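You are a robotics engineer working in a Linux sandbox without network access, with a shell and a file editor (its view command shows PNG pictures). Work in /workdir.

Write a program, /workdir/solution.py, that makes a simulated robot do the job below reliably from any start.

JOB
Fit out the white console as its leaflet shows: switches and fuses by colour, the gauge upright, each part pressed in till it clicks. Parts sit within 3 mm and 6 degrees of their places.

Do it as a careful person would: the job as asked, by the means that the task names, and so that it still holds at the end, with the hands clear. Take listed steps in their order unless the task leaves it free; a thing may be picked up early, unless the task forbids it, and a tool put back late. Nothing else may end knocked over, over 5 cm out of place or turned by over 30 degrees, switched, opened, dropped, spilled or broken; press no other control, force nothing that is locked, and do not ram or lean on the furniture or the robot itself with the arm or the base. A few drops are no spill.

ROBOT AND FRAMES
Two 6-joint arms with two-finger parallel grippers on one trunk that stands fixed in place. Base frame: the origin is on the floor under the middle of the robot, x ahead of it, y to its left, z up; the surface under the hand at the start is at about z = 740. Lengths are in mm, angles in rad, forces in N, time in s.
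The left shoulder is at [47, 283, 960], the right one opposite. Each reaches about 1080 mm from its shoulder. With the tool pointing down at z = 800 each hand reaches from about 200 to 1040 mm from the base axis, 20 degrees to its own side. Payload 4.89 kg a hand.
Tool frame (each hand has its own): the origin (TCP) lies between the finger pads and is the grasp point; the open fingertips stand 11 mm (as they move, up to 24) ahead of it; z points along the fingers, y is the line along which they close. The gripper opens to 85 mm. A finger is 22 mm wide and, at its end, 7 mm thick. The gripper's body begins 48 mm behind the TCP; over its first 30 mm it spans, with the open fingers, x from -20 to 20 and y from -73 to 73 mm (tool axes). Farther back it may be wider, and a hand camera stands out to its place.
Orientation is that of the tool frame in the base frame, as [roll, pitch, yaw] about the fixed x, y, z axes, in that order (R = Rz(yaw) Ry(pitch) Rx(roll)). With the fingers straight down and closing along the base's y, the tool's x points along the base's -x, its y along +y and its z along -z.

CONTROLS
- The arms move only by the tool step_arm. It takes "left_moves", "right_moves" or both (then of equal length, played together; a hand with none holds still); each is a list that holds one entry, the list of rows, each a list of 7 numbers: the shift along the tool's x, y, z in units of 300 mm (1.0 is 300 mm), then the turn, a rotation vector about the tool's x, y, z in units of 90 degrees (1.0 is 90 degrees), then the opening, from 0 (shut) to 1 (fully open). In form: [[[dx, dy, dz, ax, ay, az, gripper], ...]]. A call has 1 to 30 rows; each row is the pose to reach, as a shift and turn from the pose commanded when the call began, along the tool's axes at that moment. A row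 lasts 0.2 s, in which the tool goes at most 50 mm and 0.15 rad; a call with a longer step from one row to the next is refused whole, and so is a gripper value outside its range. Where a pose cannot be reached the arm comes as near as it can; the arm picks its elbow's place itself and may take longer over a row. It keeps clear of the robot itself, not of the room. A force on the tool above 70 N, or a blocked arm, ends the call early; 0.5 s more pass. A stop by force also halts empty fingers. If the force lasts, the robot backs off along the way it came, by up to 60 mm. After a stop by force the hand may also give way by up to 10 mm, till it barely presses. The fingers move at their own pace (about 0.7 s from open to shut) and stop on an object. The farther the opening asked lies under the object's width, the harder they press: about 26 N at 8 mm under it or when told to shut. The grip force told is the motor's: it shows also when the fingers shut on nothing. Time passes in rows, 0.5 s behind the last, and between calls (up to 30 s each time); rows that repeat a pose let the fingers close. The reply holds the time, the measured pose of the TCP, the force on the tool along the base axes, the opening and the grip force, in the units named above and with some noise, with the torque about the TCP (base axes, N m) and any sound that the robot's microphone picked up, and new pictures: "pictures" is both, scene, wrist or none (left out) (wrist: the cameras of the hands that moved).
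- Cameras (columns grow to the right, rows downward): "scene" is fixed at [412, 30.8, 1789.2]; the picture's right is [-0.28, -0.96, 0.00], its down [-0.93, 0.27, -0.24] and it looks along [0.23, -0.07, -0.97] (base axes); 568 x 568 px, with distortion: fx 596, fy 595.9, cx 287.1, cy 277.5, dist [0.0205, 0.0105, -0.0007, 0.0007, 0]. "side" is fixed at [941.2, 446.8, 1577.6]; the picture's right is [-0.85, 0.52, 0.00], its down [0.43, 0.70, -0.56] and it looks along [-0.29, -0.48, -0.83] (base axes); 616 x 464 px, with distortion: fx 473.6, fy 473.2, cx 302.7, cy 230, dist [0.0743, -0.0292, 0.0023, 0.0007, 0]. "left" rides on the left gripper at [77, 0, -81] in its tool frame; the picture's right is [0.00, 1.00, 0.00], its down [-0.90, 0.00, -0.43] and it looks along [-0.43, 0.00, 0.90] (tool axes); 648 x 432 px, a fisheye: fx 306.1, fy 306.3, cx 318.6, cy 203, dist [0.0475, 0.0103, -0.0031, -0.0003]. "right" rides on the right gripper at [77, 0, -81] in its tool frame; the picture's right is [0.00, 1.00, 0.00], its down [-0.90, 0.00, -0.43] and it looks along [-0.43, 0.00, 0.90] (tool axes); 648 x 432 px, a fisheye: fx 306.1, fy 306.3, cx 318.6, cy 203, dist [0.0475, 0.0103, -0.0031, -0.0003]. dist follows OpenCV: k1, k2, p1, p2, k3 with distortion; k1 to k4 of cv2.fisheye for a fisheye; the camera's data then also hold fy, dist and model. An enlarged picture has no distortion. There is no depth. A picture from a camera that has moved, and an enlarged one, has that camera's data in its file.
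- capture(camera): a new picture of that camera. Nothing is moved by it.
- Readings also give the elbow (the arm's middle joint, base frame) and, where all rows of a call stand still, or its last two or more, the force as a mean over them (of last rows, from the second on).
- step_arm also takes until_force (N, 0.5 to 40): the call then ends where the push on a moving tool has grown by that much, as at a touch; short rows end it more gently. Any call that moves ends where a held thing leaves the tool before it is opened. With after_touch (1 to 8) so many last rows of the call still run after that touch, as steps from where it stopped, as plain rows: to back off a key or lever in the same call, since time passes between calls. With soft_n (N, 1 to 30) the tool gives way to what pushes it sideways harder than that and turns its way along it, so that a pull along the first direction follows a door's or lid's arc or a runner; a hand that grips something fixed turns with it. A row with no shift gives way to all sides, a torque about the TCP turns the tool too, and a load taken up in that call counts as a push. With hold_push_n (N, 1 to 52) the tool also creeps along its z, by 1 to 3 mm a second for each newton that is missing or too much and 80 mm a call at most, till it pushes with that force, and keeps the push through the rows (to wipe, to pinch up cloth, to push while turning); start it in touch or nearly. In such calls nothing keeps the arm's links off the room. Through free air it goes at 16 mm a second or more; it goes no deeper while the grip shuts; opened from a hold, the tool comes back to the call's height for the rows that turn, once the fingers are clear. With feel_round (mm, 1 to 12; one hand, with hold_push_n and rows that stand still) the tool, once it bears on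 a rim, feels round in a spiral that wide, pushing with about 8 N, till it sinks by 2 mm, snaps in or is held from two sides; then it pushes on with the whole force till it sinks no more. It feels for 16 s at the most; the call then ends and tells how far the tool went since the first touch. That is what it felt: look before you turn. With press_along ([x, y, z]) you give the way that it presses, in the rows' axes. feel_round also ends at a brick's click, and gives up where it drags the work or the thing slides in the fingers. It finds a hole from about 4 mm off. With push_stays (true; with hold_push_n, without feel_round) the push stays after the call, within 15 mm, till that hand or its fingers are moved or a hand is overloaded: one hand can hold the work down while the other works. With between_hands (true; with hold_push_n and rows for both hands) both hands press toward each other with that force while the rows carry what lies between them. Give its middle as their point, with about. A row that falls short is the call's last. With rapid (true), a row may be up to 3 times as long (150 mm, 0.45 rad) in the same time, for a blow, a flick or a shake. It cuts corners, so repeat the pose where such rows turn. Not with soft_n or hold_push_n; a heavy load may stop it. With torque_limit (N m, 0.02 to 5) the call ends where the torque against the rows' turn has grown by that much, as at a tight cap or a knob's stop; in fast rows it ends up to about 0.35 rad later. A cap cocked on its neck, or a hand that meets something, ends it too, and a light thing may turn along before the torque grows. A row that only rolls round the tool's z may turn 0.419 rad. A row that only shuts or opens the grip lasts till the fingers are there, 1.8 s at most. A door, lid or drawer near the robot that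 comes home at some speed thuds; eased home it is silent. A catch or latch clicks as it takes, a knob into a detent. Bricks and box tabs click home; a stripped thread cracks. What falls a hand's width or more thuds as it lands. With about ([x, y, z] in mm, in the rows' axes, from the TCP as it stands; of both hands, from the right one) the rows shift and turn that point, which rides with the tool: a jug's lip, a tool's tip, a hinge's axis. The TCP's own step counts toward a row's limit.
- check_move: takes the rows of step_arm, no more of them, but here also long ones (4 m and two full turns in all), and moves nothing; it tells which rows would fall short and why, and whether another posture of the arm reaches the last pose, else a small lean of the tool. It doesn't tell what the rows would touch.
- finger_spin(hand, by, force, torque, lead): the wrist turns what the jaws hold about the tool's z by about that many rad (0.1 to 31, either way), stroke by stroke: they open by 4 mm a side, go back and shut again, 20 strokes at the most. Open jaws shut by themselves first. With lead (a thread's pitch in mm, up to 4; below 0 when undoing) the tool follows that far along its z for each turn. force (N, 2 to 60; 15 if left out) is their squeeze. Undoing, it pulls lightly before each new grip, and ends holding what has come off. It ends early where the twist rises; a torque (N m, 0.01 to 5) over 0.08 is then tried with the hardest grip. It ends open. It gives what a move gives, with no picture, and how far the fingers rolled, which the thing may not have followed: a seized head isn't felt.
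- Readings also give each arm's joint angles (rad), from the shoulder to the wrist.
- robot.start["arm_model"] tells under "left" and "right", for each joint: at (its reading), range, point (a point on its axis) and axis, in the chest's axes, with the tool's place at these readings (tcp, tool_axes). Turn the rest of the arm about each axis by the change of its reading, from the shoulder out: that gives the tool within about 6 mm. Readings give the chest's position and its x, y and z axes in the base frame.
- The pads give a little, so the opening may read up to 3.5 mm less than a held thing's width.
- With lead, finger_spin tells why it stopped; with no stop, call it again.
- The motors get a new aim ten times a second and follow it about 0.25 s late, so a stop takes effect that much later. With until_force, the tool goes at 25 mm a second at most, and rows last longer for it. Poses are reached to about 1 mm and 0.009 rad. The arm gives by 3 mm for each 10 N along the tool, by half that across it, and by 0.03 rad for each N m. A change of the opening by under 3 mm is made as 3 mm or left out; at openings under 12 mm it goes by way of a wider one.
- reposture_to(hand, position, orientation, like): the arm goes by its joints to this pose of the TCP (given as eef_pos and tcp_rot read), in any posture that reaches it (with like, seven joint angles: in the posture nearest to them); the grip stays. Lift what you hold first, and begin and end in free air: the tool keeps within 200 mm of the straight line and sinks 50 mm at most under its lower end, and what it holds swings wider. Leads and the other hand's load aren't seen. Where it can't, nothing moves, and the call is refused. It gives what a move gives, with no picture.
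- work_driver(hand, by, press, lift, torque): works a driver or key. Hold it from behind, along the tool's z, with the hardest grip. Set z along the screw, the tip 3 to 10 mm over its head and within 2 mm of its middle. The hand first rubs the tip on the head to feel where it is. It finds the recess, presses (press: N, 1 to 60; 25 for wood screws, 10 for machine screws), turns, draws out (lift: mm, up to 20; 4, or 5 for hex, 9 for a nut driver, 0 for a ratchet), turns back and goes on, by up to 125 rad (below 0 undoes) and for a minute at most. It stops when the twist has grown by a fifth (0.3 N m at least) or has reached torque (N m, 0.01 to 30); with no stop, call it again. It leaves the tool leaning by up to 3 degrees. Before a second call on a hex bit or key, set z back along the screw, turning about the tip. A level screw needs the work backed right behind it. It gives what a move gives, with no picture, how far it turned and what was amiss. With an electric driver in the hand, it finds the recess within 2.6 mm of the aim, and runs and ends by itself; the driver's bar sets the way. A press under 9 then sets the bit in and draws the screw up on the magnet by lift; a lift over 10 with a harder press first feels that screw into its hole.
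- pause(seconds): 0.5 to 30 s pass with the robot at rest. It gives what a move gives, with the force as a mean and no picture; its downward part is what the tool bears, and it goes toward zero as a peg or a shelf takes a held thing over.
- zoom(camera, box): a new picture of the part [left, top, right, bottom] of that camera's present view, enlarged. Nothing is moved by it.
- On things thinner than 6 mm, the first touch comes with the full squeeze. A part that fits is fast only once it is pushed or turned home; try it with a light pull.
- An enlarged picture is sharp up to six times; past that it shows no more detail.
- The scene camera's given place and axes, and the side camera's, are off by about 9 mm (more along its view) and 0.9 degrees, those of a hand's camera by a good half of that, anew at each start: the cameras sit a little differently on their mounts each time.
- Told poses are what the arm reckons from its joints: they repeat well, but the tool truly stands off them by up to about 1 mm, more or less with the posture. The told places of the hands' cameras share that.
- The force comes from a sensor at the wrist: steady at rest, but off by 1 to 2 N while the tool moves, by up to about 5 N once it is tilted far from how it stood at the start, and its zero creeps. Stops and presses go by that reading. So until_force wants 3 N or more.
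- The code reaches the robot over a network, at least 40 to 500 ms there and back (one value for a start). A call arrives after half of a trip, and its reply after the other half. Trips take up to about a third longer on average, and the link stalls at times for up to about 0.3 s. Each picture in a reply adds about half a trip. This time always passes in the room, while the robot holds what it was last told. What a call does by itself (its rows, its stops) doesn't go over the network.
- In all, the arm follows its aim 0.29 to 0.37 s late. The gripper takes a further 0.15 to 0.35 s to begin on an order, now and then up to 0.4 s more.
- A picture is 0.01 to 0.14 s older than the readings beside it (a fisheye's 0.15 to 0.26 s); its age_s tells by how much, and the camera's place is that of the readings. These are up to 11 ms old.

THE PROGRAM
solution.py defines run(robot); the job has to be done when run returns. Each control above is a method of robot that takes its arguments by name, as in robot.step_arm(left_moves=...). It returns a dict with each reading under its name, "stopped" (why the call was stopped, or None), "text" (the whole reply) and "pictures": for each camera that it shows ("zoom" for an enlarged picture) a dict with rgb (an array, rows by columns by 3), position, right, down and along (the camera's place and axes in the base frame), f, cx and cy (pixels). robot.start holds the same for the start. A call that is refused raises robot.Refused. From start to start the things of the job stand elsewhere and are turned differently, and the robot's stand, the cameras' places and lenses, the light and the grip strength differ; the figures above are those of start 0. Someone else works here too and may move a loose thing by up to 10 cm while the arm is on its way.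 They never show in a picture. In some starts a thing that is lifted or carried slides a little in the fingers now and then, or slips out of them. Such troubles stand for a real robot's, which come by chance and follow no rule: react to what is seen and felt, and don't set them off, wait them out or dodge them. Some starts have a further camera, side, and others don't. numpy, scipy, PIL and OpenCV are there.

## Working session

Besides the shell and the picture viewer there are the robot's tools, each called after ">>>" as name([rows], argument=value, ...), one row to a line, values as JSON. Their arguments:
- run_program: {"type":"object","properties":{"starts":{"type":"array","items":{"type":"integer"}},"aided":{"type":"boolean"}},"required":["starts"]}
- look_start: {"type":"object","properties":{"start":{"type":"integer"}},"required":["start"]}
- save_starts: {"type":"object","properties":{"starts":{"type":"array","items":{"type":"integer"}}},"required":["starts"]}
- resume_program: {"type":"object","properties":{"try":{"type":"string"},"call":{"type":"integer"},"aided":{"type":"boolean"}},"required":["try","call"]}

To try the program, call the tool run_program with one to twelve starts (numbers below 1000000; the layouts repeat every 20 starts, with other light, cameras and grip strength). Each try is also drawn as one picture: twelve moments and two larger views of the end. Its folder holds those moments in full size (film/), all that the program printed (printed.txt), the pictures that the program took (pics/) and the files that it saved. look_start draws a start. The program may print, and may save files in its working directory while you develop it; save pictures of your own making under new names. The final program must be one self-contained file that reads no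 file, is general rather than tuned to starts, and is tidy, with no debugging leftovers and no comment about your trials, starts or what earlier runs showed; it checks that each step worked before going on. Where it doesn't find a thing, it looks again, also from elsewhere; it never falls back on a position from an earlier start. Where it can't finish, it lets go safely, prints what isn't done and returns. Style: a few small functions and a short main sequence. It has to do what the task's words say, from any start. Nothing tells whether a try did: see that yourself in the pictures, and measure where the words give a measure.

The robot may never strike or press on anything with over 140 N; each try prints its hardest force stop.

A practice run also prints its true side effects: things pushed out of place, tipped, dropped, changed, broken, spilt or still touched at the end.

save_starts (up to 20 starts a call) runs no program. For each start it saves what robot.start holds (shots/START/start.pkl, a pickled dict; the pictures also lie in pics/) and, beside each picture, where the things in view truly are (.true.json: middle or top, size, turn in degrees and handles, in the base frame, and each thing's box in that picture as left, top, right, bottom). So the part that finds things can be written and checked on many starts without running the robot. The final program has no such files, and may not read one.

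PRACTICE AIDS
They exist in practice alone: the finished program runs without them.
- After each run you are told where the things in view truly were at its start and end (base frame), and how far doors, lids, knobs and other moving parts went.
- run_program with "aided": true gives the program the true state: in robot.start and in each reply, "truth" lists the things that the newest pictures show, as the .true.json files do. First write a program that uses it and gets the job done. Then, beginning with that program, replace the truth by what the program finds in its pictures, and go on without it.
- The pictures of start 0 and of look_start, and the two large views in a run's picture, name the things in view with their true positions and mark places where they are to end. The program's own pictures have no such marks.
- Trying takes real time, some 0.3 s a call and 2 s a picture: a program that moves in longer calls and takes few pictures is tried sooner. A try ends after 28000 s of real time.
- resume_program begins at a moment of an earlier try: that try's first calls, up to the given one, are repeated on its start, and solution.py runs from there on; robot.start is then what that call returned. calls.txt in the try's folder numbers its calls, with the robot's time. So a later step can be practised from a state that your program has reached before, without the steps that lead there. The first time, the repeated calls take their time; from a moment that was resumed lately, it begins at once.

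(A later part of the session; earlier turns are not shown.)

```bash
cd /workdir && cat dev/p0_head.py dev/p1_geo.py dev/p2_parts.py
```

```text
"""Fit out the helm console as its leaflet shows."""
import copy
import functools
import itertools
import math
import re
from dataclasses import dataclass

import cv2
import numpy as np
from numpy.linalg import inv, norm
from scipy.spatial import ConvexHull
from scipy.spatial.transform import Rotation


# ---------------------------------------------------------------- geometry

def pose(rotation=None, place=(0, 0, 0)):
    T = np.eye(4)
    if rotation is not None:
        T[:3, :3] = rotation
    T[:3, 3] = place
    return T


def shift(x=0.0, y=0.0, z=0.0):
    return pose(None, (x, y, z))


def turn(axis, degrees):
    return pose(Rotation.from_euler(axis, degrees, degrees=True).as_matrix())


def spin(vector):
    return pose(Rotation.from_rotvec(vector).as_matrix())


def twist(x):
    """The pose given by a shift and a rotation vector."""
    return shift(*x[:3]) @ spin(x[3:6])


def untwist(T):
    return np.r_[T[:3, 3], Rotation.from_matrix(T[:3, :3]).as_rotvec()]


def about(point, motion):
    """The motion, with its centre moved to the point."""
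    return shift(*point) @ motion @ shift(*-np.asarray(point))


def apply(T, points):
    return np.asarray(points, float) @ T[:3, :3].T + T[:3, 3]


def unit(v):
    return v / (norm(v, axis=-1, keepdims=True) + 1e-12)


def angle(a, b):
    return math.degrees(math.acos(np.clip(unit(np.asarray(a, float)) @ unit(np.asarray(b, float)), -1, 1)))


def swing(a, b):
    """The rotation vector of the shortest turn from direction a to direction b."""
    return unit(np.cross(a, b)) * math.radians(angle(a, b))


def ramp(value, zero, one):
    return np.clip((value - zero) / (one - zero), 0, 1)


def grid(xs, ys):
    x, y = np.meshgrid(xs, ys)
    return np.stack([x, y, 0 * x], -1)


UP = np.array([0.0, 0.0, 1.0])
DOWN = turn("y", 180)


def tilted(heading, lean=0):
    """A tool that points down, turned to the heading and leaned about the line along which it closes."""
    return turn("z", heading) @ DOWN @ turn("y", lean)


def heading_of(direction):
    return math.degrees(math.atan2(direction[1], direction[0]))


class Solid:
    """A convex body of one paint."""

    def __init__(self, paint, points):
        hull = ConvexHull(points)
        self.paint = paint
        self.points = hull.points[hull.vertices]
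        self.planes = np.unique(hull.equations.round(4), axis=0)

    def entry(self, eye, rays):
        """How far each ray from the eye runs till it meets the body (inf if it misses)."""
        slope = rays @ self.planes[:, :3].T + 1e-12
        t = -(self.planes[:, :3] @ eye + self.planes[:, 3]) / slope
        near = np.where(slope < 0, t, 0).max(1)
        return np.where(near < np.where(slope > 0, t, np.inf).min(1), near, np.inf)


def block(paint, *levels, x=0.0, y=0.0):
    """A body through rectangles given as (width, depth, z)."""
    return Solid(paint, [(x + i * w / 2, y + j * d / 2, z) for w, d, z in levels for i in (-1, 1) for j in (-1, 1)])


def lathe(paint, *levels, x=0.0, y=0.0):
    """A body through circles given as (diameter, z)."""
    turns = np.arange(28) * math.pi / 14
    return Solid(paint, [(x + d / 2 * math.cos(a), y + d / 2 * math.sin(a), z) for d, z in levels for a in turns])


def prism(paint, width, *outline):
    """A body of that width along x, with an outline given as (y, z)."""
    return Solid(paint, [(i * width / 2, y, z) for y, z in outline for i in (-1, 1)])


class Thing:
    """Solids that keep together, and their place."""

    def __init__(self, solids, place=None):
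        self.solids, self.pose = solids, place
        self.points = np.concatenate([s.points for s in solids])
        self.paints = np.array([s.paint for s in solids] + [""], object)
        self.middle = (self.points.min(0) + self.points.max(0)) / 2
        self.radius = norm(self.points - self.middle, axis=1).max()

    def cast(self, eye, rays, place=None):
        """For each ray, the index of the solid that it meets first (-1 for none) and the distance."""
        local = inv(self.pose if place is None else place)
        eye, rays = apply(local, eye), rays @ local[:3, :3].T
        near = norm(np.cross(self.middle - eye, rays), axis=1) < self.radius
        depth = np.full((len(self.solids), len(rays)), np.inf)
        if near.any():
            depth[:, near] = [s.entry(eye, rays[near]) for s in self.solids]
        return np.where(np.isfinite(depth.min(0)), depth.argmin(0), -1), depth.min(0)


# ---------------------------------------------------------------- the console and its parts

@dataclass
class Kind:
    """A sort of part. Its frame sits under the stem, z runs up to the head."""
    shape: object           # makes the solids, given the part's colour
    height: float
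    stem: float             # how much of it goes into the console
    head: tuple             # the grip on its head, closing along y: width, z of the fingertips
    ends: tuple             # the grip while it lies: axis to close along, width, z of the fingers' edge
    rest: float = 80        # its tilt about that axis while it lies
    repeat: int = 180       # it looks the same after this turn (0: after any)


def fuse_shape(colour):
    blades = [block("metal", (3, 0.8, 0), (5.2, 0.8, 1.5), (5.2, 0.8, 6.5), x=x) for x in (-4.6, 4.6)]
    return [block(colour, (18.6, 4, 6.5), (18.6, 4, 16.8)), block(colour, (19, 5, 16.8), (19, 5, 19)), *blades]


def rocker_shape(colour):
    paddle = [prism(colour, 21.8, (0, 22.6), (0, 30.6), (s * 17.5, 34.2), (s * 19.5, 32.6), (s * 19.5, 22.6))
              for s in (-1, 1)]
    return [block("black", (17.6, 33.6, 0), (21, 36.3, 3), (21, 36.3, 20)),
            block("black", (22.4, 40.8, 20), (23.8, 42, 21.3), (22.4, 40.8, 22.6)), *paddle]


def barrel():
    return lathe("black", (25.6, 0), (28.3, 2.5), (28.3, 20))


def gauge_shape(colour):
    def arc(paint, first, last, radii, y, z):
        turns = np.radians(np.arange(first, last + 1, 10))
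        return Solid(paint, [(r * math.sin(a), y + r * math.cos(a), h) for a in turns for r in radii for h in (31, z)])

    return [barrel(), lathe("chrome", (37, 20), (37, 29.5), (34, 31)),
            arc(colour, -105, 105, [15.9], 0, 31.1), arc("grey", 105, 255, [15.9], 0, 31.1),
            *(arc(paint, a, b, (8.8, 12.8), -1, 31.2) for paint, a, b in
              (("red", -70, -30), ("green", -30, 0), ("green", 0, 40), ("red", 40, 70)))]


def outlet_shape(colour):
    return [barrel(), lathe(colour, (35.8, 20), (35.8, 31.3), (34.6, 32)), lathe("metal", (22.7, 32), (22.7, 32.1))]


def horn_shape(colour):
    return [barrel(), lathe(colour, (34.8, 20), (34.8, 28.3), (32, 29.7)), lathe(colour, (23, 29.7), (23, 33.5), (9, 35))]


def battery_shape(colour):
    return [lathe(colour, (33.2, 0), (36.2, 3), (36.2, 22)), lathe(colour, (48, 22), (48, 31), (45, 32.3)),
            lathe(colour, (22, 32.3), (22, 46.2), (20.6, 47)), lathe("black", (12.5, 47), (12.5, 47.1))]


def key_shape(colour):
    return [lathe(colour, (8.1, 0), (10.8, 2.5), (10.8, 13)), lathe(colour, (18, 13), (18, 17)),
            block(colour, (16.6, 5.8, 17), (33.6, 5.8, 24.2), (33.6, 5.8, 33.3), (31, 5.8, 34.8))]


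def cap_shape(colour):
    return [lathe(colour, (17.3, 0), (20.3, 2.4), (20.3, 8)), lathe(colour, (27, 8), (27, 18.1), (24, 19.5))]


FUSE = Kind(fuse_shape, 19, 11.8, (5, 13.8), ("x", 18.6, 11.3), 87)
ROCKER = Kind(rocker_shape, 34.2, 20, (39, 24), ("y", 36.3, 17.5), 84)
KEY = Kind(key_shape, 34.8, 13, (5.8, 21), ("x", 33.6, 36), 109)
GAUGE = Kind(gauge_shape, 31, 20, (37, 22.5), ("x", 28.3, 17), repeat=360)
OUTLET = Kind(outlet_shape, 32, 20, (35.8, 23), ("x", 28.3, 17), repeat=0)
HORN = Kind(horn_shape, 35, 20, (34.8, 22.5), ("x", 28.3, 17), repeat=0)
BATTERY = Kind(battery_shape, 47, 22, (22, 35), ("x", 36.2, 19), repeat=0)
CAP = Kind(cap_shape, 19.5, 8, (27, 10.5), ("x", 27, 16), repeat=0)

# The console's frame lies on its top: x to the right, y away from the user.
CONSOLE_HEIGHT = 40
RACK_DEPTH = 8
COLUMNS = [-100 + 37 * i for i in range(5)]
SLOTS = [(x, -45, 23.3, 39) for x in COLUMNS] + [(x, 10, 21.9, 7.7) for x in COLUMNS]
BORES = [(-91, 58, 15.65), (-26, 58, 15.65), (39, 58, 15.65), (101, -6, 19.35)]
FUSE_COLOURS = ("red", "purple", "blue", "yellow", "green")
ROCKER_COLOURS = ("green", "white", "red", "blue", "yellow")


class Part(Thing):
    """A part to be fitted, with its seat in the console's frame."""

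    def __init__(self, name, kind, colour, place=None, host=None):
        super().__init__(kind.shape(colour))
        self.name, self.kind, self.colour, self.host = f"{colour} {name}", kind, colour, host
        self.seat = (host.seat @ shift(z=host.kind.height) if host else shift(*place)) @ shift(z=-kind.stem)
        self.fitted = False
        self.balks = 0              # how often in a row the fingers failed to take it
        self.last_seen = np.zeros(3)

    def lose(self):
        self.last_seen, self.pose = self.centre, None

    @property
    def centre(self):
        return apply(self.pose, self.middle)

    def filling(self):
        """Points throughout its body."""
        spans = [np.linspace(a, b, int(14 * (b - a) / self.radius) + 2) for a, b in zip(self.points.min(0), self.points.max(0))]
        points = np.stack(np.meshgrid(*spans), -1).reshape(-1, 3)
        return points[np.any([(points @ s.planes[:, :3].T + s.planes[:, 3]).max(1) < 0.55 for s in self.solids], 0)]

    def resting(self, rotation):
        """The pose in which it rests, turned so, with its middle over the origin."""
        T = rotation @ shift(*-self.middle)
        return shift(z=-apply(T, self.points)[:, 2].min()) @ T


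def leaflet_steps():
    """The parts, in the steps of the leaflet."""
    left, middle, right, large = (bore[:2] for bore in BORES)
    outlet, battery = Part("outlet", OUTLET, "black", middle), Part("battery switch", BATTERY, "grey", large)
    return [[Part("fuse", FUSE, colour, (x, 10)) for colour, x in zip(FUSE_COLOURS, COLUMNS)],
            [Part("rocker", ROCKER, colour, (x, -45)) for colour, x in zip(ROCKER_COLOURS, COLUMNS)],
            [Part("gauge", GAUGE, "white", left), outlet, Part("horn button", HORN, "orange", right)],
            [battery],
            [Part("key", KEY, "red", host=battery), Part("cap", CAP, "blue", host=outlet)]]


def console_shape():
    """The console with its holes and labels, its frame, the key's holder and the next workplace's side."""
    return [block("white", (268, 178, -CONSOLE_HEIGHT), (268, 178, 0), y=6),
            block("wood", (300, 210, -CONSOLE_HEIGHT), (300, 210, -25), y=6),
            block("wood", (37, 37, -CONSOLE_HEIGHT), (37, 37, -23), x=294, y=-19),
            block("any", (300, 400, -CONSOLE_HEIGHT), (300, 400, 100), x=-595, y=280),
            *(block("black", (w, d, -1), (w, d, 0.1), x=x, y=y) for x, y, w, d in SLOTS),
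            *(lathe("black", (2 * r, -1), (2 * r, 0.1), x=x, y=y) for x, y, r in BORES),
            *(block(c, (25, 12, -1), (25, 12, 0.1), x=x, y=25) for c, x in zip(FUSE_COLOURS, COLUMNS))]


def rack_shape():
    return [block("wood", (200, 44, -20), (200, 44, -14)), block("wood", (200, 18, -20), (200, 18, 0))]


def leaflet_shape():
    """A tent, in layers, with its frame on the middle of the front edge."""
    return [prism("any", 432, *((y, z) for z in (low, low + 10) for y in (0.58 * z, 196 - 0.17 * z)))
            for low in range(0, 260, 10)]
```

```bash
cd /workdir && cat dev/p3_view.py dev/p3x_find.py
```

```text
# ---------------------------------------------------------------- pictures

# The middle of the hue, how far it may be off, and the saturation that is enough.
HUES = {"red": (1, 11, 0.42), "orange": (21, 7, 0.58), "yellow": (53, 10, 0.49),
        "green": (130, 35, 0.35), "blue": (220, 16, 0.38), "purple": (272, 20, 0.32)}


def told_place(picture):
    return pose(np.transpose([picture[k] for k in ("right", "down", "along")]), picture["position"])


class View:
    """A picture, with the place of its camera and of the hand that carries it."""

    def __init__(self, picture, hand=None):
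        self.picture = picture
        self.rgb = np.asarray(picture["rgb"], np.float32)
        self.hand = hand
        self.tool = hand.pose if hand else None
        self.grippers = [h.gripper() for h in (hand, hand.other)] if hand else []
        self.maps, self.glare = {}, 0.0

    @property
    def camera(self):
        return self.tool @ self.hand.mount if self.hand else told_place(self.picture)

    def pixels(self, points, camera=None):
        p = self.picture
        c = apply(inv(self.camera if camera is None else camera), points)
        off = norm(c[..., :2], axis=-1) + 1e-9
        r = np.arctan2(off, c[..., 2])
        if p.get("model") != "fisheye":
            r = np.tan(np.minimum(r, 1.4))
        k = p.get("dist", (0, 0))
        r = r * (1 + k[0] * np.minimum(r, 1.2) ** 2 + k[1] * np.minimum(r, 1.2) ** 4)
        return c[..., :2] * (r / off)[..., None] * p["f"] + (p["cx"], p["cy"])

    def rays(self, pixels):
        """The lines of sight through these pixels of an enlarged picture."""
        p = self.picture
        flat = (np.asarray(pixels, float) - (p["cx"], p["cy"])) / p["f"]
        return unit(np.concatenate([flat, np.ones_like(flat[..., :1])], -1)) @ self.camera[:3, :3].T

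    def ground(self, pixels, z):
        eye, rays = self.camera[:3, 3], self.rays(pixels)
        return eye + rays * (z - eye[2]) / np.minimum(rays[..., 2:], -0.05)

    def scale(self, point):
        """Pixels to the millimetre at that point."""
        return self.picture["f"] / max(apply(inv(self.camera), point)[2], 20)

    def tints(self):
        """Hue, saturation, and brightness as against the wood nearby."""
        hue, sat, value = cv2.split(cv2.cvtColor(cv2.GaussianBlur(self.rgb / self.hand.white, (0, 0), 0.8)
                                                 .astype(np.float32), cv2.COLOR_RGB2HSV))
        wood = ((abs(hue - 36) < 9) & (abs(sat - 0.36) < 0.15) & (value > 45)).astype(np.float32) + 1e-4
        total, share = (cv2.resize(cv2.GaussianBlur(cv2.resize(m, (40, 40), interpolation=cv2.INTER_AREA), (0, 0), 5),
                                   hue.shape[::-1]) for m in (wood * value, wood))
        return hue, sat, value * (share + 0.01) / (total + 0.01 * 125)

    def likeness(self, paint):
        """How well each pixel goes with that paint, from 0 to 1."""
        if paint not in self.maps:
            hue, sat, light = self.tints
            if paint in HUES:
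                middle, span, least = HUES[paint]
                tinged = ramp(abs((hue - middle + 180) % 360 - 180), span + 4, span)
                pale = np.maximum(tinged * ramp(sat, 0.08, 0.16), ramp(light, 1.0, 1.3) * ramp(sat, 0.25, 0.17))
                like = tinged * ramp(sat * np.clip(light, 1, 1.4), least - 0.12, least)
            else:
                pale = ramp(sat, 0.22, 0.14)
                like = {"metal": pale, "chrome": 0.85 + 0 * pale, "white": pale * ramp(light, 0.85, 1.2),
                        "grey": np.maximum(pale * ramp(light, 1.1, 0.9), ramp(light, 0.45, 0.3) / 2),
                        "black": np.maximum(pale * ramp(light, 0.8, 0.6), ramp(light, 0.45, 0.3))}[paint]
                pale = pale * (ramp(light, 0.4, 0.6) if paint == "white" else ramp(light, 1.3, 1.0))
            self.maps[paint] = np.maximum(like, self.glare * pale).astype(np.float32)
        return self.maps[paint]

    def lenient(self):
        """The view for checking on a known part, where a colour may be washed out by glare."""
        view = copy.copy(self)
        view.maps, view.glare = {}, 0.7
        return view

    def inside(self, pixels, margin=2):
        return ((pixels > margin) & (pixels < np.array(self.rgb.shape[1::-1]) - 1 - margin)).all(-1)


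def sample(image, pixels):
    pixels = np.asarray(pixels, np.float32)
    return cv2.remap(image, pixels[..., 0], pixels[..., 1], cv2.INTER_LINEAR, borderMode=cv2.BORDER_REPLICATE)


def across(pixels, normals, reach):
    """Steps, and the pixels at these steps, on short lines across an outline."""
    steps = np.linspace(-reach, reach, 25) * 12 / 10
    return steps, pixels[:, None] + normals[:, None] * steps[None, :, None]


def peaks(strength, steps):
    """Where each row of edge strengths is at its highest, and how high."""
    row, i = np.arange(len(strength)), np.clip(strength.argmax(1), 1, len(steps) - 2)
    a, b, c = strength[row, i - 1], strength[row, i], strength[row, i + 1]
    nudge = np.clip((a - c) / np.minimum(2 * (a - 2 * b + c), -1e-6), -1, 1)
    return steps[i] + nudge * (steps[1] - steps[0]), b


def adjust(x, predict, wanted, weights, spread, slack):
    """One robust least-squares step that brings predict(x) to wanted; x is held near zero by its spread."""
    now = predict(x)
    J = np.stack([(predict(x + d) - now) * 1e4 for d in np.eye(len(x)) * 1e-4], 1)
    step = np.zeros(len(x))
    for _ in range(5):
        w = weights / (1 + ((wanted - now - J @ step) / slack) ** 2)
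        step = np.linalg.solve(J.T @ (J * w[:, None]) + np.diag(spread ** -2.0),
                               J.T @ (w * (wanted - now)) - x / spread ** 2)
    return x + step


def best_match(view, plane, xs, ys, pattern, size, yaws):
    """The best fit of a flat pattern to the picture on that plane: its score and its frame."""
    step = xs[1] - xs[0]
    image = sample(view.rgb.min(2), view.pixels(apply(plane, grid(xs, ys))))
    span = np.arange(-size, size + step / 2, step)
    found = []
    for yaw in yaws:
        shade, mask = pattern(*np.moveaxis(apply(turn("z", -yaw), grid(span, span)), -1, 0)[:2])
        shade = cv2.GaussianBlur(shade.astype(np.float32), (0, 0), 0.8)
        score = cv2.matchTemplate(image, shade, cv2.TM_CCOEFF_NORMED, mask=mask.astype(np.float32))
        _, top, _, (i, j) = cv2.minMaxLoc(np.where(abs(score) <= 1, score, 0))
        found.append((top, plane @ shift(xs[i] + size, ys[j] + size) @ turn("z", yaw)))
    return max(found, key=lambda f: f[0])


def console_pattern(x, y):
    holes = [(abs(x - a) < w / 2) & (abs(y - b) < d / 2) for a, b, w, d in SLOTS]
    holes += [np.hypot(x - a, y - b) < r for a, b, r in BORES]
    return ~np.any(holes, 0), (abs(x) < 125) & (abs(y) < 78)


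def hole_edges():
    """Points on the rims of the console's holes, and the ways out of the holes there."""
    edges = [(x + s * w / 2, y + t * d, s, 0) for x, y, w, d in SLOTS for s in (-1, 1) for t in (-0.3, 0, 0.3)]
    edges += [(x + t * w, y + s * d / 2, 0, s) for x, y, w, d in SLOTS for s in (-1, 1) for t in (-0.3, 0, 0.3)]
    edges += [(x + r * math.cos(a), y + r * math.sin(a), math.cos(a), math.sin(a))
              for x, y, r in BORES for a in np.arange(20) * math.pi / 10]
    edges = np.array(edges)
    return np.c_[edges[:, :2], np.zeros(len(edges))], np.c_[edges[:, 2:], np.zeros(len(edges))]


def fit_console(views, console, mount, doubt):
    """Fit the console's place and the camera's mount to the rims seen: both, and the share of rims that fit."""
    points, outward = hole_edges()
    spread = np.r_[30, 30, doubt, 0.001, 0.001, 0.1, 5, 5, 5, 0.02, 0.02, 0.02, 1]

    def pixels(x, at):
        return np.array([v.pixels(apply(console @ twist(x), at), v.tool @ mount @ twist(x[6:])) for v in views])

    x = np.zeros(13)
    for reach in (16, 14, 10, 7, 5, 4, 3, 3):
        at = pixels(x, points)
        along = unit(pixels(x, points + 0.1 * np.cross(UP, outward)) - at)
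        normals = along[..., ::-1] * (-1, 1)
        found = []
        for view, u, n in zip(views, at, normals):
            steps, lines = across(u, n, reach)
            shade = sample(view.rgb.max(2), lines)
            offset, rise = peaks(shade[:, 4:] - shade[:, :-4], steps[2:-2])
            found.append((offset, (rise > 25) & view.inside(u)))
        offset, seen = np.concatenate(found, 1)
        x = adjust(x, lambda y: ((pixels(y, points) - at) * normals).sum(-1).ravel() + y[12],
                   offset, seen, spread, reach / 4)
    return console @ twist(x), mount @ twist(x[6:]), np.mean(seen * (abs(offset - x[12]) < 1.2))


# ---------------------------------------------------------------- finding the parts

def first_met(things, eye, rays):
    """For each ray, the paint of the first thing that it meets, and the distance."""
    paint, depth = np.full(len(rays), "", object), np.full(len(rays), np.inf)
    for thing in things:
        index, away = thing.cast(eye, rays)
        paint, depth = np.where(away < depth, thing.paints[index], paint), np.minimum(away, depth)
    return paint, depth


def outline(part, T, view, things):
    """Points of the part's outline that the view shows, in its frame: points, image normals and paints."""
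    eye = view.camera[:3, 3]
    step = max(5.0, part.radius * view.scale(apply(T, part.middle)) / 14)
    found = []
    for k, solid in enumerate(part.solids):
        corners = view.pixels(apply(T, solid.points))
        hull = cv2.convexHull(corners.astype(np.float32), returnPoints=False)[:, 0]
        for a, b in zip(hull, np.roll(hull, -1)):
            count = int(norm(corners[b] - corners[a]) / step + 0.7)
            found += [(k, *(solid.points[a] + t * (solid.points[b] - solid.points[a])),
                       *unit(corners[b] - corners[a])[::-1] * (1, -1)) for t in (np.arange(count) + 0.5) / max(count, 1)]
    found = np.array(found)
    paint, points, normals = part.paints[found[:, 0].astype(int)], found[:, 1:4], found[:, 4:]
    pixels, away = view.pixels(apply(T, points)), norm(apply(T, points) - eye, axis=1)
    inner, outer = view.rays(pixels - 1.5 * normals), view.rays(pixels + 3 * normals)
    beside, things = part.paints[part.cast(eye, outer, T)[0]], things + view.grippers
    behind, depth = first_met(things, eye, outer)
    keep = view.inside(pixels, 5) & (part.paints[part.cast(eye, inner, T)[0]] == paint)
    keep &= (part.cast(eye, view.rays(pixels), T)[1] > away - 0.5) & (first_met(things, eye, inner)[1] > away - 1)
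    keep &= (depth > away - 1) & (np.where(beside == "", behind, beside) != paint)
    keep &= (paint != "chrome") & ((paint != "white") | (beside != "chrome"))
    keep &= (paint != "metal") | ((beside == "") & (behind != "black"))
    return points[keep], normals[keep], paint[keep]


def edge_offsets(view, pixels, normals, paints, reach):
    """How far off each point of an outline the picture has the edge of that paint, and how clearly."""
    steps, lines = across(pixels, normals, reach)
    shade = np.sqrt(sample(view.rgb, lines))
    like = np.zeros(lines.shape[:2], np.float32)
    for paint in set(paints):
        like[paints == paint] = sample(view.likeness(paint), lines[paints == paint])
    fall = np.maximum(like[:, :-4] - like[:, 4:], 0)
    change = norm(shade[:, 4:] - shade[:, :-4], axis=2)
    offset, strength = peaks((0.15 * like[:, :-4] + fall) * change * (1 - 0.4 * (steps[2:-2] / reach) ** 2), steps[2:-2])
    return offset, np.minimum(strength / 1.5, 1)


def refine(part, T, views, things, spread, axes=None, reaches=(3.5, 2.5, 1.8, 1.2, 1, 1)):
    """Move the part's pose, within the spread along and about these axes, till its outline meets the views."""
    frame = pose(axes, apply(T, part.middle))
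    x = np.zeros(6)

    def moved(x):
        return frame @ twist(x) @ inv(frame) @ T

    for reach in reaches:
        seen, offsets, weights = [], [], []
        for view in views:
            points, normals, paints = outline(part, moved(x), view, things)
            if len(points):
                scale = view.scale(frame[:3, 3])
                pixels = view.pixels(apply(moved(x), points))
                offset, weight = edge_offsets(view, pixels, normals, paints, max(reach * scale, 4))
                seen.append((view, points, pixels, normals / scale))
                offsets.append(offset / scale)
                weights.append(weight * 4)
        if not seen:
            break
        x = adjust(x, lambda y: np.concatenate([((v.pixels(apply(moved(y), p)) - u) * n).sum(1) for v, p, u, n in seen]),
                   np.concatenate(offsets), np.concatenate(weights), np.array(spread, float), reach / 3)
    return moved(x)


class Patch:
    """The pixels round a spot in a view, for trying poses of a part against them."""

    def __init__(self, part, view, centre, scale, things, blob=None):
        span = np.linspace(-1, 1, 41) * part.radius * scale * (1.1 if blob is None else 1.6)
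        pixels = (grid(span, span)[..., :2] + centre).reshape(-1, 2)
        self.pixels = pixels[view.inside(pixels, 0)]
        self.part, self.eye, self.rays = part, view.camera[:3, 3], view.rays(self.pixels)
        self.cover = first_met(things + view.grippers, self.eye, self.rays)[1]
        row, column = self.pixels.round().astype(int).T[::-1]
        self.like = np.array([view.likeness(s.paint)[row, column] for s in part.solids])
        self.blob = np.zeros(len(row), bool) if blob is None else blob[row, column]

    def shown(self, T):
        index, depth = self.part.cast(self.eye, self.rays, T)
        return np.where(depth < self.cover, index, -1)

    def agreement(self, T):
        """How many pixels bear the pose out, and how many have a say."""
        index = self.shown(T)
        on = np.flatnonzero(index >= 0)
        return self.like[index[on], on].sum(), len(on) + (self.blob & (index < 0)).sum()


def quality(part, T, views, things):
    """How well the views bear the pose out, by paints and by edges: near 1 where it is right."""
    middle, counts, edges = apply(T, part.middle), [(0, 5)], [[0]]
    for view in views:
        centre, scale = view.pixels(middle), view.scale(middle)
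        points, normals, paints = outline(part, T, view, things)
        if view.inside(centre) and len(points):
            counts.append(Patch(part, view, centre, scale, things).agreement(T))
            offset, weight = edge_offsets(view, view.pixels(apply(T, points)), normals, paints, max(1.5 * scale, 4))
            edges.append(ramp(weight, 0, 0.3) * ramp(abs(offset) / scale, 1.3, 0.6))
    good, count = np.sum(counts, 0)
    return good / count * np.concatenate(edges).mean() ** 0.5


def blobs(part, view, things, table):
    """The spots of about the part's size that show its paints, and that no known thing accounts for."""
    for paint in (part.colour, "black")[:2 if part.colour == "white" else 1]:
        mask = (view.likeness(paint) > 0.5).astype(np.uint8)
        alike = ("any", paint, "black" if paint == "grey" else paint)
        for thing in things + view.grippers:
            for solid in thing.solids:
                if isinstance(thing, Part) or solid.paint in alike or thing in view.grippers:
                    corners = np.clip(view.pixels(apply(thing.pose, solid.points)), -3000, 3000).astype(np.int32)
                    cv2.fillConvexPoly(mask, cv2.convexHull(corners), 0)
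                    cv2.polylines(mask, [cv2.convexHull(corners)], True, 0, 3)
        count, labels, stats, centres = cv2.connectedComponentsWithStats(
            cv2.morphologyEx(mask, cv2.MORPH_OPEN, np.ones((3, 3))))
        for i in range(1, count):
            scale = view.scale(view.ground(centres[i], table))
            size, area = stats[i, 2:4].max() / scale / part.radius, stats[i, 4] / (scale * part.radius) ** 2
            if 0.6 < size < 3 and area > 0.12 and view.inside(centres[i], part.radius * scale / 2):
                yield paint, labels == i, centres[i], scale


def ways_to_rest(part, table, levels):
    """Groups of poses in which the part may be found on the table, or on or in a top at one of these levels."""
    kind, axis = part.kind, part.kind.ends[0]
    lies = [(turn(axis, kind.rest), 360), (turn(axis, 180), kind.repeat % 360)]
    if kind in (FUSE, ROCKER):
        lies.append((turn("y", 90) if kind is FUSE else turn("x", 82), 360))
    if kind is not FUSE:
        lies.append((np.eye(4), kind.repeat))
    rests = [(z, *lie) for z in [table] + [z for z in levels if z > table + 1] for lie in lies]
    rests += [(z - (RACK_DEPTH if kind is FUSE else kind.stem), np.eye(4), kind.repeat) for z in levels if z > table + 16]
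    for z, lie, span in rests:
        yield [shift(z=z) @ turn("z", yaw) @ part.resting(lie) for yaw in range(0, span or 1, 15)]


def guesses(part, view, things, table, allowed):
    """Poses in which the part would account for a spot in the view, each with the share that agrees."""
    for paint, blob, centre, scale in blobs(part, view, things, table):
        if not allowed(view.ground(centre, table + 10)):
            continue
        patch = Patch(part, view, centre, scale, things, blob)
        ray = view.rays(centre[None])
        bases = ([t for t in things if not isinstance(t, Part)], [t for t in things if getattr(t, "fitted", True)])
        levels = {patch.eye[2] + ray[0, 2] * first_met(base, patch.eye, ray)[1][0] for base in bases}
        for poses in ways_to_rest(part, table, levels):
            tried = []
            for T in poses:
                height = apply(T, part.middle)[2]
                spot = view.ground(centre, height)
                T = shift(*spot[:2]) @ T
                mine = part.paints[patch.shown(T)] == paint
                if mine.any():
                    T = shift(*spot - view.ground(patch.pixels[mine].mean(0), height)) @ T
                    good, count = patch.agreement(T)
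                    tried.append((good / (count + 5), T))
            if tried:
                yield *max(tried, key=lambda t: t[0]), view


def search(part, views, things, table, allowed):
    """Poses of the part that one of the views bears out, the best first, each with its quality."""
    found = []
    ranked = sorted((g for view in views for g in guesses(part, view, things, table, allowed)), key=lambda g: -g[0])
    for share, T, view in ranked[:8]:
        if share > max(0.35, ranked[0][0] - 0.3):
            T = refine(part, T, [view], things, ON_TOP, reaches=(5, 3, 1.8, 1.2))
            found.append((quality(part, T, [view], things) * usual(part, T, table), T))
    return sorted(found, key=lambda f: -f[0])


def lie(part, T):
    if T[2, 2] > 0.97:
        return "upright"
    if abs(T[2, 2]) < 0.7 and (part.kind.repeat != 180 or abs(T[2, "xy".index(part.kind.ends[0])]) < 0.7):
        return "lying"
    return "upset"


def usual(part, T, table):
    """A little less than 1 for a pose that is seldom met."""
    odd = lie(part, T) not in (("upright", "lying") if part.kind in (FUSE, ROCKER, KEY) else ("upright",))
    return 0.93 ** odd * 0.9 ** (apply(T, part.points)[:, 2].min() > table + 25)


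def settle(part, poses, views, things, table):
    """Of these poses, the one that the views together bear out best, and its quality. It may lean on something."""
    found = [(0, None)]
    for T in poses:
        level = refine(part, T, views, things, ON_TOP)
        free = refine(part, T, views, things, ANY_WAY, reaches=(5, 3.5, 2.5, 1.8, 1.2, 1))
        found.append((quality(part, level, views, things) * usual(part, level, table), level))
        if angle(free[2, :3], level[2, :3]) > 8 or abs(apply(free, part.middle) - apply(level, part.middle))[2] > 2.2:
            found.append((quality(part, free, views, things) * usual(part, free, table) - (0.04 if part.kind is FUSE else 0.12), free))
    return max(found, key=lambda f: f[0])


ON_TOP = (5, 5, 0.01, 1e-4, 1e-4, 0.3)
ANY_WAY = (5, 5, 5, 0.25, 0.25, 0.3)
IN_HAND = (1, 0.1, 0.5, 0.003, 0.03, 0.01)
```

```bash
cd /workdir && cat dev/p4_hand.py dev/p5_bench.py
```

```text
# ---------------------------------------------------------------- the hands

class Setback(Exception):
    """A step did not work out; the part has to be looked for afresh."""


def tip(gap):
    """How far the fingertips stand ahead of the TCP at that opening."""
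    return float(np.interp(gap, (0, 10, 20, 30, 42, 60, 85), (23.9, 24.4, 24.3, 23.7, 22.2, 19.1, 11)))


@functools.cache
def gripper_shape(gap):
    """The pads, their brackets, the links and the body of a gripper, in its tool frame."""
    def both(width, *outline):
        return [prism("black", width, *((s * (gap / 2 + y), tip(gap) + z) for y, z in outline)) for s in (-1, 1)]

    return [*both(22, (0, 0), (7.5, 0), (7.5, -37.5), (0, -37.5)), *both(15, (7, -5), (13.5, -7), (14.5, -36), (7, -36)),
            *both(39, (1, -38), (16, -36), (32, -47), (32, -85), (-8, -75)),
            block("black", (40, 128, -48), (76, 128, -78), (76, 76, -150))]


@functools.cache
def gripper_points(gap):
    """Points all over a gripper, its camera and its wrist."""
    solids = gripper_shape(gap) + [block("black", (64, 54, -66), (64, 54, -135), x=80),
                                   block("black", (110, 110, -150), (130, 130, -300))]
    return np.concatenate([np.linspace(a, b, 12) for s in solids for a, b in itertools.combinations(s.points, 2)])


class Hand:
    SHOULDER = (60, 420, 960)
    LONGEST = 806           # from shoulder to wrist, a little short of a straight arm
    ROLL = 2.95

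    def __init__(self, robot, name):
        self.robot, self.name = robot, name
        self.side = 1 if name == "left" else -1
        self.frame = np.eye(4)      # from what this arm reckons to the frame that both share
        self.load = self.hold = None    # the part in the fingers, and its pose in the tool frame
        self.read(robot.start)
        self.aim, self.opening = self.pose, min(self.gap, 85)
        self.lens = robot.start["pictures"][name]
        self.mount = inv(self.pose) @ told_place(self.lens)
        self.white = np.ones(3)
        self.snapped = False

    def read(self, reply):
        self.pose = self.frame @ pose(Rotation.from_euler("xyz", reply[self.name + "_tcp_rot"]).as_matrix(),
                                      reply[self.name + "_eef_pos"])
        self.gap = reply[self.name + "_finger_gap"]
        self.force = np.array(reply[self.name + "_force"])
        if self.load:
            self.load.pose = self.pose @ self.hold

    def tip_height(self):
        """The height of the lower fingertip, were the arm not giving way."""
        return apply(self.pose, (0, 0, tip(self.gap)))[2]

    def gripper(self):
        return Thing(gripper_shape(round(self.gap)), self.pose)

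    def posture(self, T):
        """The bearing of the arm's plane, the roll of the wrist and the stretch of the arm at a pose."""
        wrist = T[:3, 3] - 242 * T[:3, 2] - np.multiply(self.SHOULDER, (1, self.side, 1))
        bearing = math.atan2(wrist[1], wrist[0]) + self.side * math.asin(min(1, 134 / norm(wrist[:2])))
        normal = np.array([-math.sin(bearing), math.cos(bearing), 0])
        fore = wrist - 100 * unit(np.cross(T[:3, 2], normal))
        return bearing, math.atan2(normal @ T[:3, 0], normal @ T[:3, 1]), norm(fore - normal * (fore @ normal))

    def reaches(self, T):
        _, roll, stretch = self.posture(T)
        return abs(roll) < self.ROLL and 230 < stretch < self.LONGEST

    def leaned(self, T, point):
        """The pose, leaned outward about the point as far as the arm needs to get there."""
        bearing = self.posture(T)[0]
        for lean in np.radians(np.arange(0, 31, 2)):
            leaning = about(point, spin(lean * np.array([math.sin(bearing), -math.cos(bearing), 0]))) @ T
            if self.posture(leaning)[2] < self.LONGEST - 4:
                break
        return leaning

    def path(self, start, goal, step=40):
        """Poses from start to goal, turning the way round that the wrist allows."""
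        def numbers(T):
            lean = swing(-UP, T[:3, 2])
            level = spin(-lean) @ T @ DOWN
            bearing, roll, _ = self.posture(T)
            heading = math.atan2(level[1, 0], level[0, 0])
            return np.r_[T[:3, 3], lean, bearing - roll + math.remainder(heading - bearing + roll, 2 * math.pi)]

        a, b = numbers(start), numbers(goal)
        count = math.ceil(max(1, norm((b - a)[:3]) / step, (norm((b - a)[3:6]) + abs(b[6] - a[6])) / 0.135))
        return [twist(c) @ spin(UP * c[6]) @ DOWN for c in np.linspace(a, b, count + 1)[1:]]

    def send(self, poses, **options):
        """Play the poses in one call and keep track of what is now commanded."""
        rows = [[*(untwist(inv(self.aim) @ T) / np.repeat((300, math.pi / 2), 3)).tolist(), self.opening / 85]
                for T in poses]
        reply = self.robot.step_arm(**{self.name + "_moves": [rows]}, **options)
        self.read(reply)
        for sound in re.findall("snap|pop", "".join(re.findall("^heard:.*", reply["text"], re.M))):
            self.snapped = sound == "snap"
        way = unit(poses[-1][:3, 3] - self.aim[:3, 3])
        if reply["stopped"] and "until_force" in options:
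            last = min(poses, key=lambda T: norm((T - self.pose)[:3, 3]))
            self.aim = shift(*way * (way @ (self.pose - last)[:3, 3])) @ last
        else:
            self.aim = self.pose if reply["stopped"] or "hold_push_n" in options else poses[-1]
        if self.load and "left the tool" in (reply["stopped"] or ""):
            raise Setback("it has slipped out of the fingers")
        return reply

    def follow(self, poses):
        """Move through free air and come to rest on the last pose."""
        goal = poses[-1]
        for _ in range(3):
            poses = poses + [goal] * 2
            for i in range(0, len(poses), 22):
                stopped = self.send(poses[i:i + 22])["stopped"]
                if stopped:
                    raise Setback(stopped)
            miss = untwist(inv(goal) @ self.pose)
            if norm(miss[:3]) < 1.3 and norm(miss[3:]) < 0.014:
                self.aim = goal @ twist(0.3 * miss)
                return
            self.aim = self.pose
            poses = self.path(self.pose, goal)
        if norm(miss[:3]) > 4:
            raise Setback(f"the {self.name} hand does not get to its pose")

    def move(self, *goals, step=40):
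        starts = (self.aim, *goals)
        self.follow([T for start, goal in zip(starts, goals) for T in self.path(start, goal, step) + [goal]][:-1])

    def feel(self, goal, force, slow=0.0):
        """Move straight to the goal, the last stretch slowly; the reply tells if that force ended the move."""
        way = goal[:3, 3] - self.aim[:3, 3]
        near = shift(*-unit(way) * min(slow, norm(way))) @ goal
        poses = self.path(self.aim, near, max(5, norm(way) / 14)) + self.path(near, goal, max(1.2, slow / 12))
        return self.send(poses + [goal] * 2, until_force=force)

    def ease(self):
        """Take nearly all of a downward push off the work."""
        self.send([shift(z=max(0, self.pose[2, 3] - self.aim[2, 3] - 1.5)) @ self.aim])

    def grip(self, opening):
        self.opening = min(opening, 85)
        self.send([self.aim])

    def look(self, point, radius):
        """An enlarged picture of what lies within the radius of the point."""
        whole = View(self.lens, self)
        size = np.array(whole.rgb.shape[1::-1])
        half = np.clip(self.lens["f"] * math.atan2(radius, norm(point - whole.camera[:3, 3])), 54, size[1] / 2)
        middle = np.clip(whole.pixels(point), half, size - half)
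        reply = self.robot.zoom(camera=self.name, box=[*(middle - half).tolist(), *(middle + half).tolist()])
        return View(reply["pictures"]["zoom"], self)

    def stance(self, point, heading, slant, distance, lean=0):
        """The pose from which the camera sees the point at that slant, with the fingers leaning by lean."""
        sight = turn("y", -slant)[:3, :3] @ UP * distance
        camera = shift(*point) @ turn("z", heading) @ shift(*sight)
        return self.leaned(camera @ turn("y", -lean) @ DOWN @ shift(*-self.mount[:3, 3]), point)


# ---------------------------------------------------------------- the bench

class Heights:
    """How high the things stand over the table, each grown sideways by the margin."""
    CORNER = np.array([100, -1000])

    def __init__(self, things, floor, margin):
        self.map = np.full((2000, 1400), floor, np.float32)
        bodies = [apply(thing.pose, solid.points) for thing in things for solid in thing.solids]
        for points in sorted(bodies, key=lambda p: p[:, 2].max()):
            corners = ((points[:, :2] - self.CORNER) * 8).astype(np.int32)
            cv2.fillConvexPoly(self.map, cv2.convexHull(corners), max(floor, points[:, 2].max()), shift=3)
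        self.map = cv2.dilate(self.map, np.ones((2 * margin + 1,) * 2))

    def under(self, points):
        x, y = np.moveaxis(np.clip((points[..., :2] - self.CORNER).round().astype(int), 0, (1399, 1999)), -1, 0)
        return self.map[y, x]

    def clearance(self, T, points):
        points = apply(T, points)
        return (points[:, 2] - self.under(points)).min()


class Bench:
    """The hands, and what is known of the things on the table."""

    def __init__(self, robot):
        self.robot = robot
        self.hands = left, right = Hand(robot, "left"), Hand(robot, "right")
        left.other, right.other = right, left
        self.steps = leaflet_steps()
        self.parts = [part for step in self.steps for part in step]
        self.console = Thing(console_shape())
        self.rack, self.leaflet = Thing(rack_shape()), Thing(leaflet_shape())
        self.table = 740.0

    def things(self, but=None):
        return [t for t in (self.console, self.rack, self.leaflet, *self.parts) if t is not but and t.pose is not None]

    def within(self, point):
        x, y, _ = apply(inv(self.console.pose), point)
        return -445 < x < 540 and -370 < y < 350

    def travel(self, hand, goal):
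        """Go up as far as the things on the way require, across, and down to the goal."""
        heights = Heights(self.things(hand.load), self.table + 42, 8)
        points = np.concatenate([gripper_points(round(gap)) for gap in (hand.gap, hand.gap if hand.load else hand.opening)])
        if hand.load:
            points = np.concatenate([points, apply(hand.hold, hand.load.points)])
        level = max(T[2, 3] + 12 - heights.clearance(T, points) for T in [hand.aim] + hand.path(hand.aim, goal, 12))
        raised = [shift(z=level - T[2, 3]) @ T for T in (hand.aim, goal) if T[2, 3] < level]
        hand.move(*(T if hand.reaches(T) else hand.leaned(T, T[:3, 3]) for T in raised), goal)

    def park(self, hand):
        home = shift(430, 430 * hand.side, 1000) @ DOWN
        if norm((hand.aim - home)[:3, 3]) > 20:
            self.travel(hand, home)

    def room(self, points, but):
        """How far each point lies from the nearest thing."""
        heights = Heights(self.things(but), self.table, 0)
        heights.map = cv2.distanceTransform((heights.map < self.table + 1).astype(np.uint8), cv2.DIST_L2, 3)
        return heights.under(points)

    def free_spots(self, part, count):
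        """The places in front of the console that have the most room for the part."""
        spots = apply(self.console.pose, grid(np.arange(-220, 221, 10.0), np.arange(-270, -159, 10.0))).reshape(-1, 3)
        worth = np.minimum(self.room(spots, part), 90) - 0.12 * abs(spots[:, 1]) - 0.3 * abs(spots[:, 0] - 480)
        chosen = []
        for _ in range(count):
            chosen.append(np.r_[spots[worth.argmax(), :2], self.table])
            worth[norm((spots - chosen[-1])[:, :2], axis=1) < 50] = -np.inf
        return chosen


def locate_console(bench):
    """A rough place of the console, from the start pictures or else from a look round."""
    def match(picture):
        return best_match(View(picture), shift(z=bench.table + CONSOLE_HEIGHT), np.arange(300, 1100, 2.5),
                          np.arange(-600, 600, 2.5), console_pattern, 130, range(-135, -44, 3))

    score, console = max((match(bench.robot.start["pictures"][name]) for name in ("scene", "left", "right")),
                         key=lambda m: m[0])
    for hand in bench.hands:
        hand.move(shift(z=max(0, 1000 - hand.aim[2, 3])) @ hand.aim)
        bench.park(hand)
    for hand, x in itertools.product(bench.hands, (600, 750)):
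        if score < 0.7:
            hand.move(hand.stance(np.array([x, 100 * hand.side, 780]), 0, 20, 400))
            score, console = match(bench.robot.capture(camera=hand.name)["pictures"][hand.name])
            bench.park(hand)
    if score < 0.7:
        raise Setback("the console is not to be seen")
    return console


def calibrate(hand, console):
    """Look at the console from four sides and touch it, to learn the camera's mount; gives the console's place."""
    middle, views = console[:3, 3], []
    bearing = math.degrees(hand.posture(shift(*middle) @ DOWN)[0])
    for heading, slant, lean, aside in ((0, 45, 25, 70), (80, 22, 0, -70), (165, 5, -15, -70), (-80, 22, 0, 70)):
        spot = middle + aside * turn("z", bearing + heading)[:3, 1]
        hand.move(hand.stance(spot, bearing + heading, slant, 205, lean))
        views.append(hand.look(middle, 150))
    span = np.arange(-190, 190, 2.0)
    _, console = best_match(views[1], console, span, span, console_pattern, 130, range(-4, 5))
    console, hand.mount, share = fit_console(views, console, hand.mount, 30)
    if share < 0.6:
        raise Setback(f"the {hand.name} camera does not see the console's holes clearly")
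    plain = apply(console, grid(np.arange(65, 115, 5.0), np.arange(20, 45, 5.0)))
    shades = np.concatenate([sample(v.rgb, v.pixels(plain)).reshape(-1, 3) for v in views])
    shades = shades[np.argsort(shades.max(1))[:len(shades) // 2]]
    hand.white = np.median(shades / shades.mean(1, keepdims=True), 0)
    touch = shift(*apply(console, (-7, -10, tip(0)))) @ DOWN
    hand.opening = 0
    hand.move(shift(z=70) @ touch, shift(z=12) @ touch)
    if hand.feel(shift(z=-4) @ touch, 4, 9)["stopped"]:
        console[2, 3] = hand.tip_height()
        console, hand.mount, _ = fit_console(views, console, hand.mount, 0.01)
    hand.move(shift(z=70) @ touch)
    return console


def rack_pattern(x, y):
    return (abs((x + 20) % 40 - 20) > 10.5) | (abs(y) > 3), (abs(x) < 98) & (abs(y) < 8)


def corner_pattern(x, y):
    return (x > 0) & (y > 0), (abs(y) < 20) & (x > -30)


def locate_fixtures(bench, view):
    """Find the fuse rack and the leaflet in a view of the table's left."""
    console = bench.console.pose
    score, rack = best_match(view, console @ shift(z=-20), np.arange(-560, -60, 1.0), np.arange(-200, 350, 1.0),
                             rack_pattern, 102, range(-30, 31, 2))
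    bench.rack.pose = rack if score > 0.45 else bench.rack.pose
    score, corner = best_match(view, console @ shift(z=-CONSOLE_HEIGHT), np.arange(-450, 150, 2.0),
                               np.arange(-20, 400, 2.0), corner_pattern, 150, range(-8, 9, 2))
    bench.leaflet.pose = corner @ shift(210) if score > 0.6 else console @ shift(0, 140, -CONSOLE_HEIGHT)


def survey(bench, hands, aside=0):
    """Look over these hands' sides of the table and bring the places of the loose parts up to date."""
    views = []
    for hand in hands:
        bench.park(hand.other)
        hand.opening = 85
        for y in (150, -150):
            spot = np.array([-220 * hand.side, y, -CONSOLE_HEIGHT])
            bench.travel(hand, hand.stance(apply(bench.console.pose, spot + (aside, 0, 0)), aside / 2, 13, 390))
            views += [hand.look(apply(bench.console.pose, spot + (x, 0, 0)), 190) for x in (-115, 115)]
            if hand.side > 0 and y > 0:
                locate_fixtures(bench, hand.look(apply(bench.console.pose, spot - (20, 40, 0)), 260))
    loose = [part for part in bench.parts if not part.fitted]
    for part in loose:
        if part.pose is not None and any(v.inside(v.pixels(part.centre), 30) for v in views):
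            things = bench.things(part)
            if max(quality(part, refine(part, part.pose, [v], things, ON_TOP), [v], things) for v in views
                   if v.inside(v.pixels(part.centre), 30)) < 0.6:
                part.pose = None
    for part in sorted(loose, key=lambda p: (p.kind is FUSE, p.colour not in HUES, p.colour == "black", -p.radius)):
        if part.pose is None:
            found = search(part, views, bench.things(part), bench.table, bench.within)
            part.pose = found[0][1] if found and found[0][0] > 0.35 else None


def get_ready(bench):
    """Find the console, bring both arms into one frame, and look over the table."""
    console = locate_console(bench)
    for hand in bench.hands:
        console = calibrate(hand, console)
        log(hand.name, untwist(console), untwist(hand.mount) * (1, 1, 1, 100, 100, 100))
        if bench.console.pose is None:
            bench.console.pose, bench.table = console, console[2, 3] - CONSOLE_HEIGHT
        hand.frame = shift(*(bench.console.pose - console)[:3, 3])
        hand.pose, hand.aim = hand.frame @ hand.pose, hand.frame @ hand.aim
        bench.park(hand)
    survey(bench, bench.hands[::-1])
```

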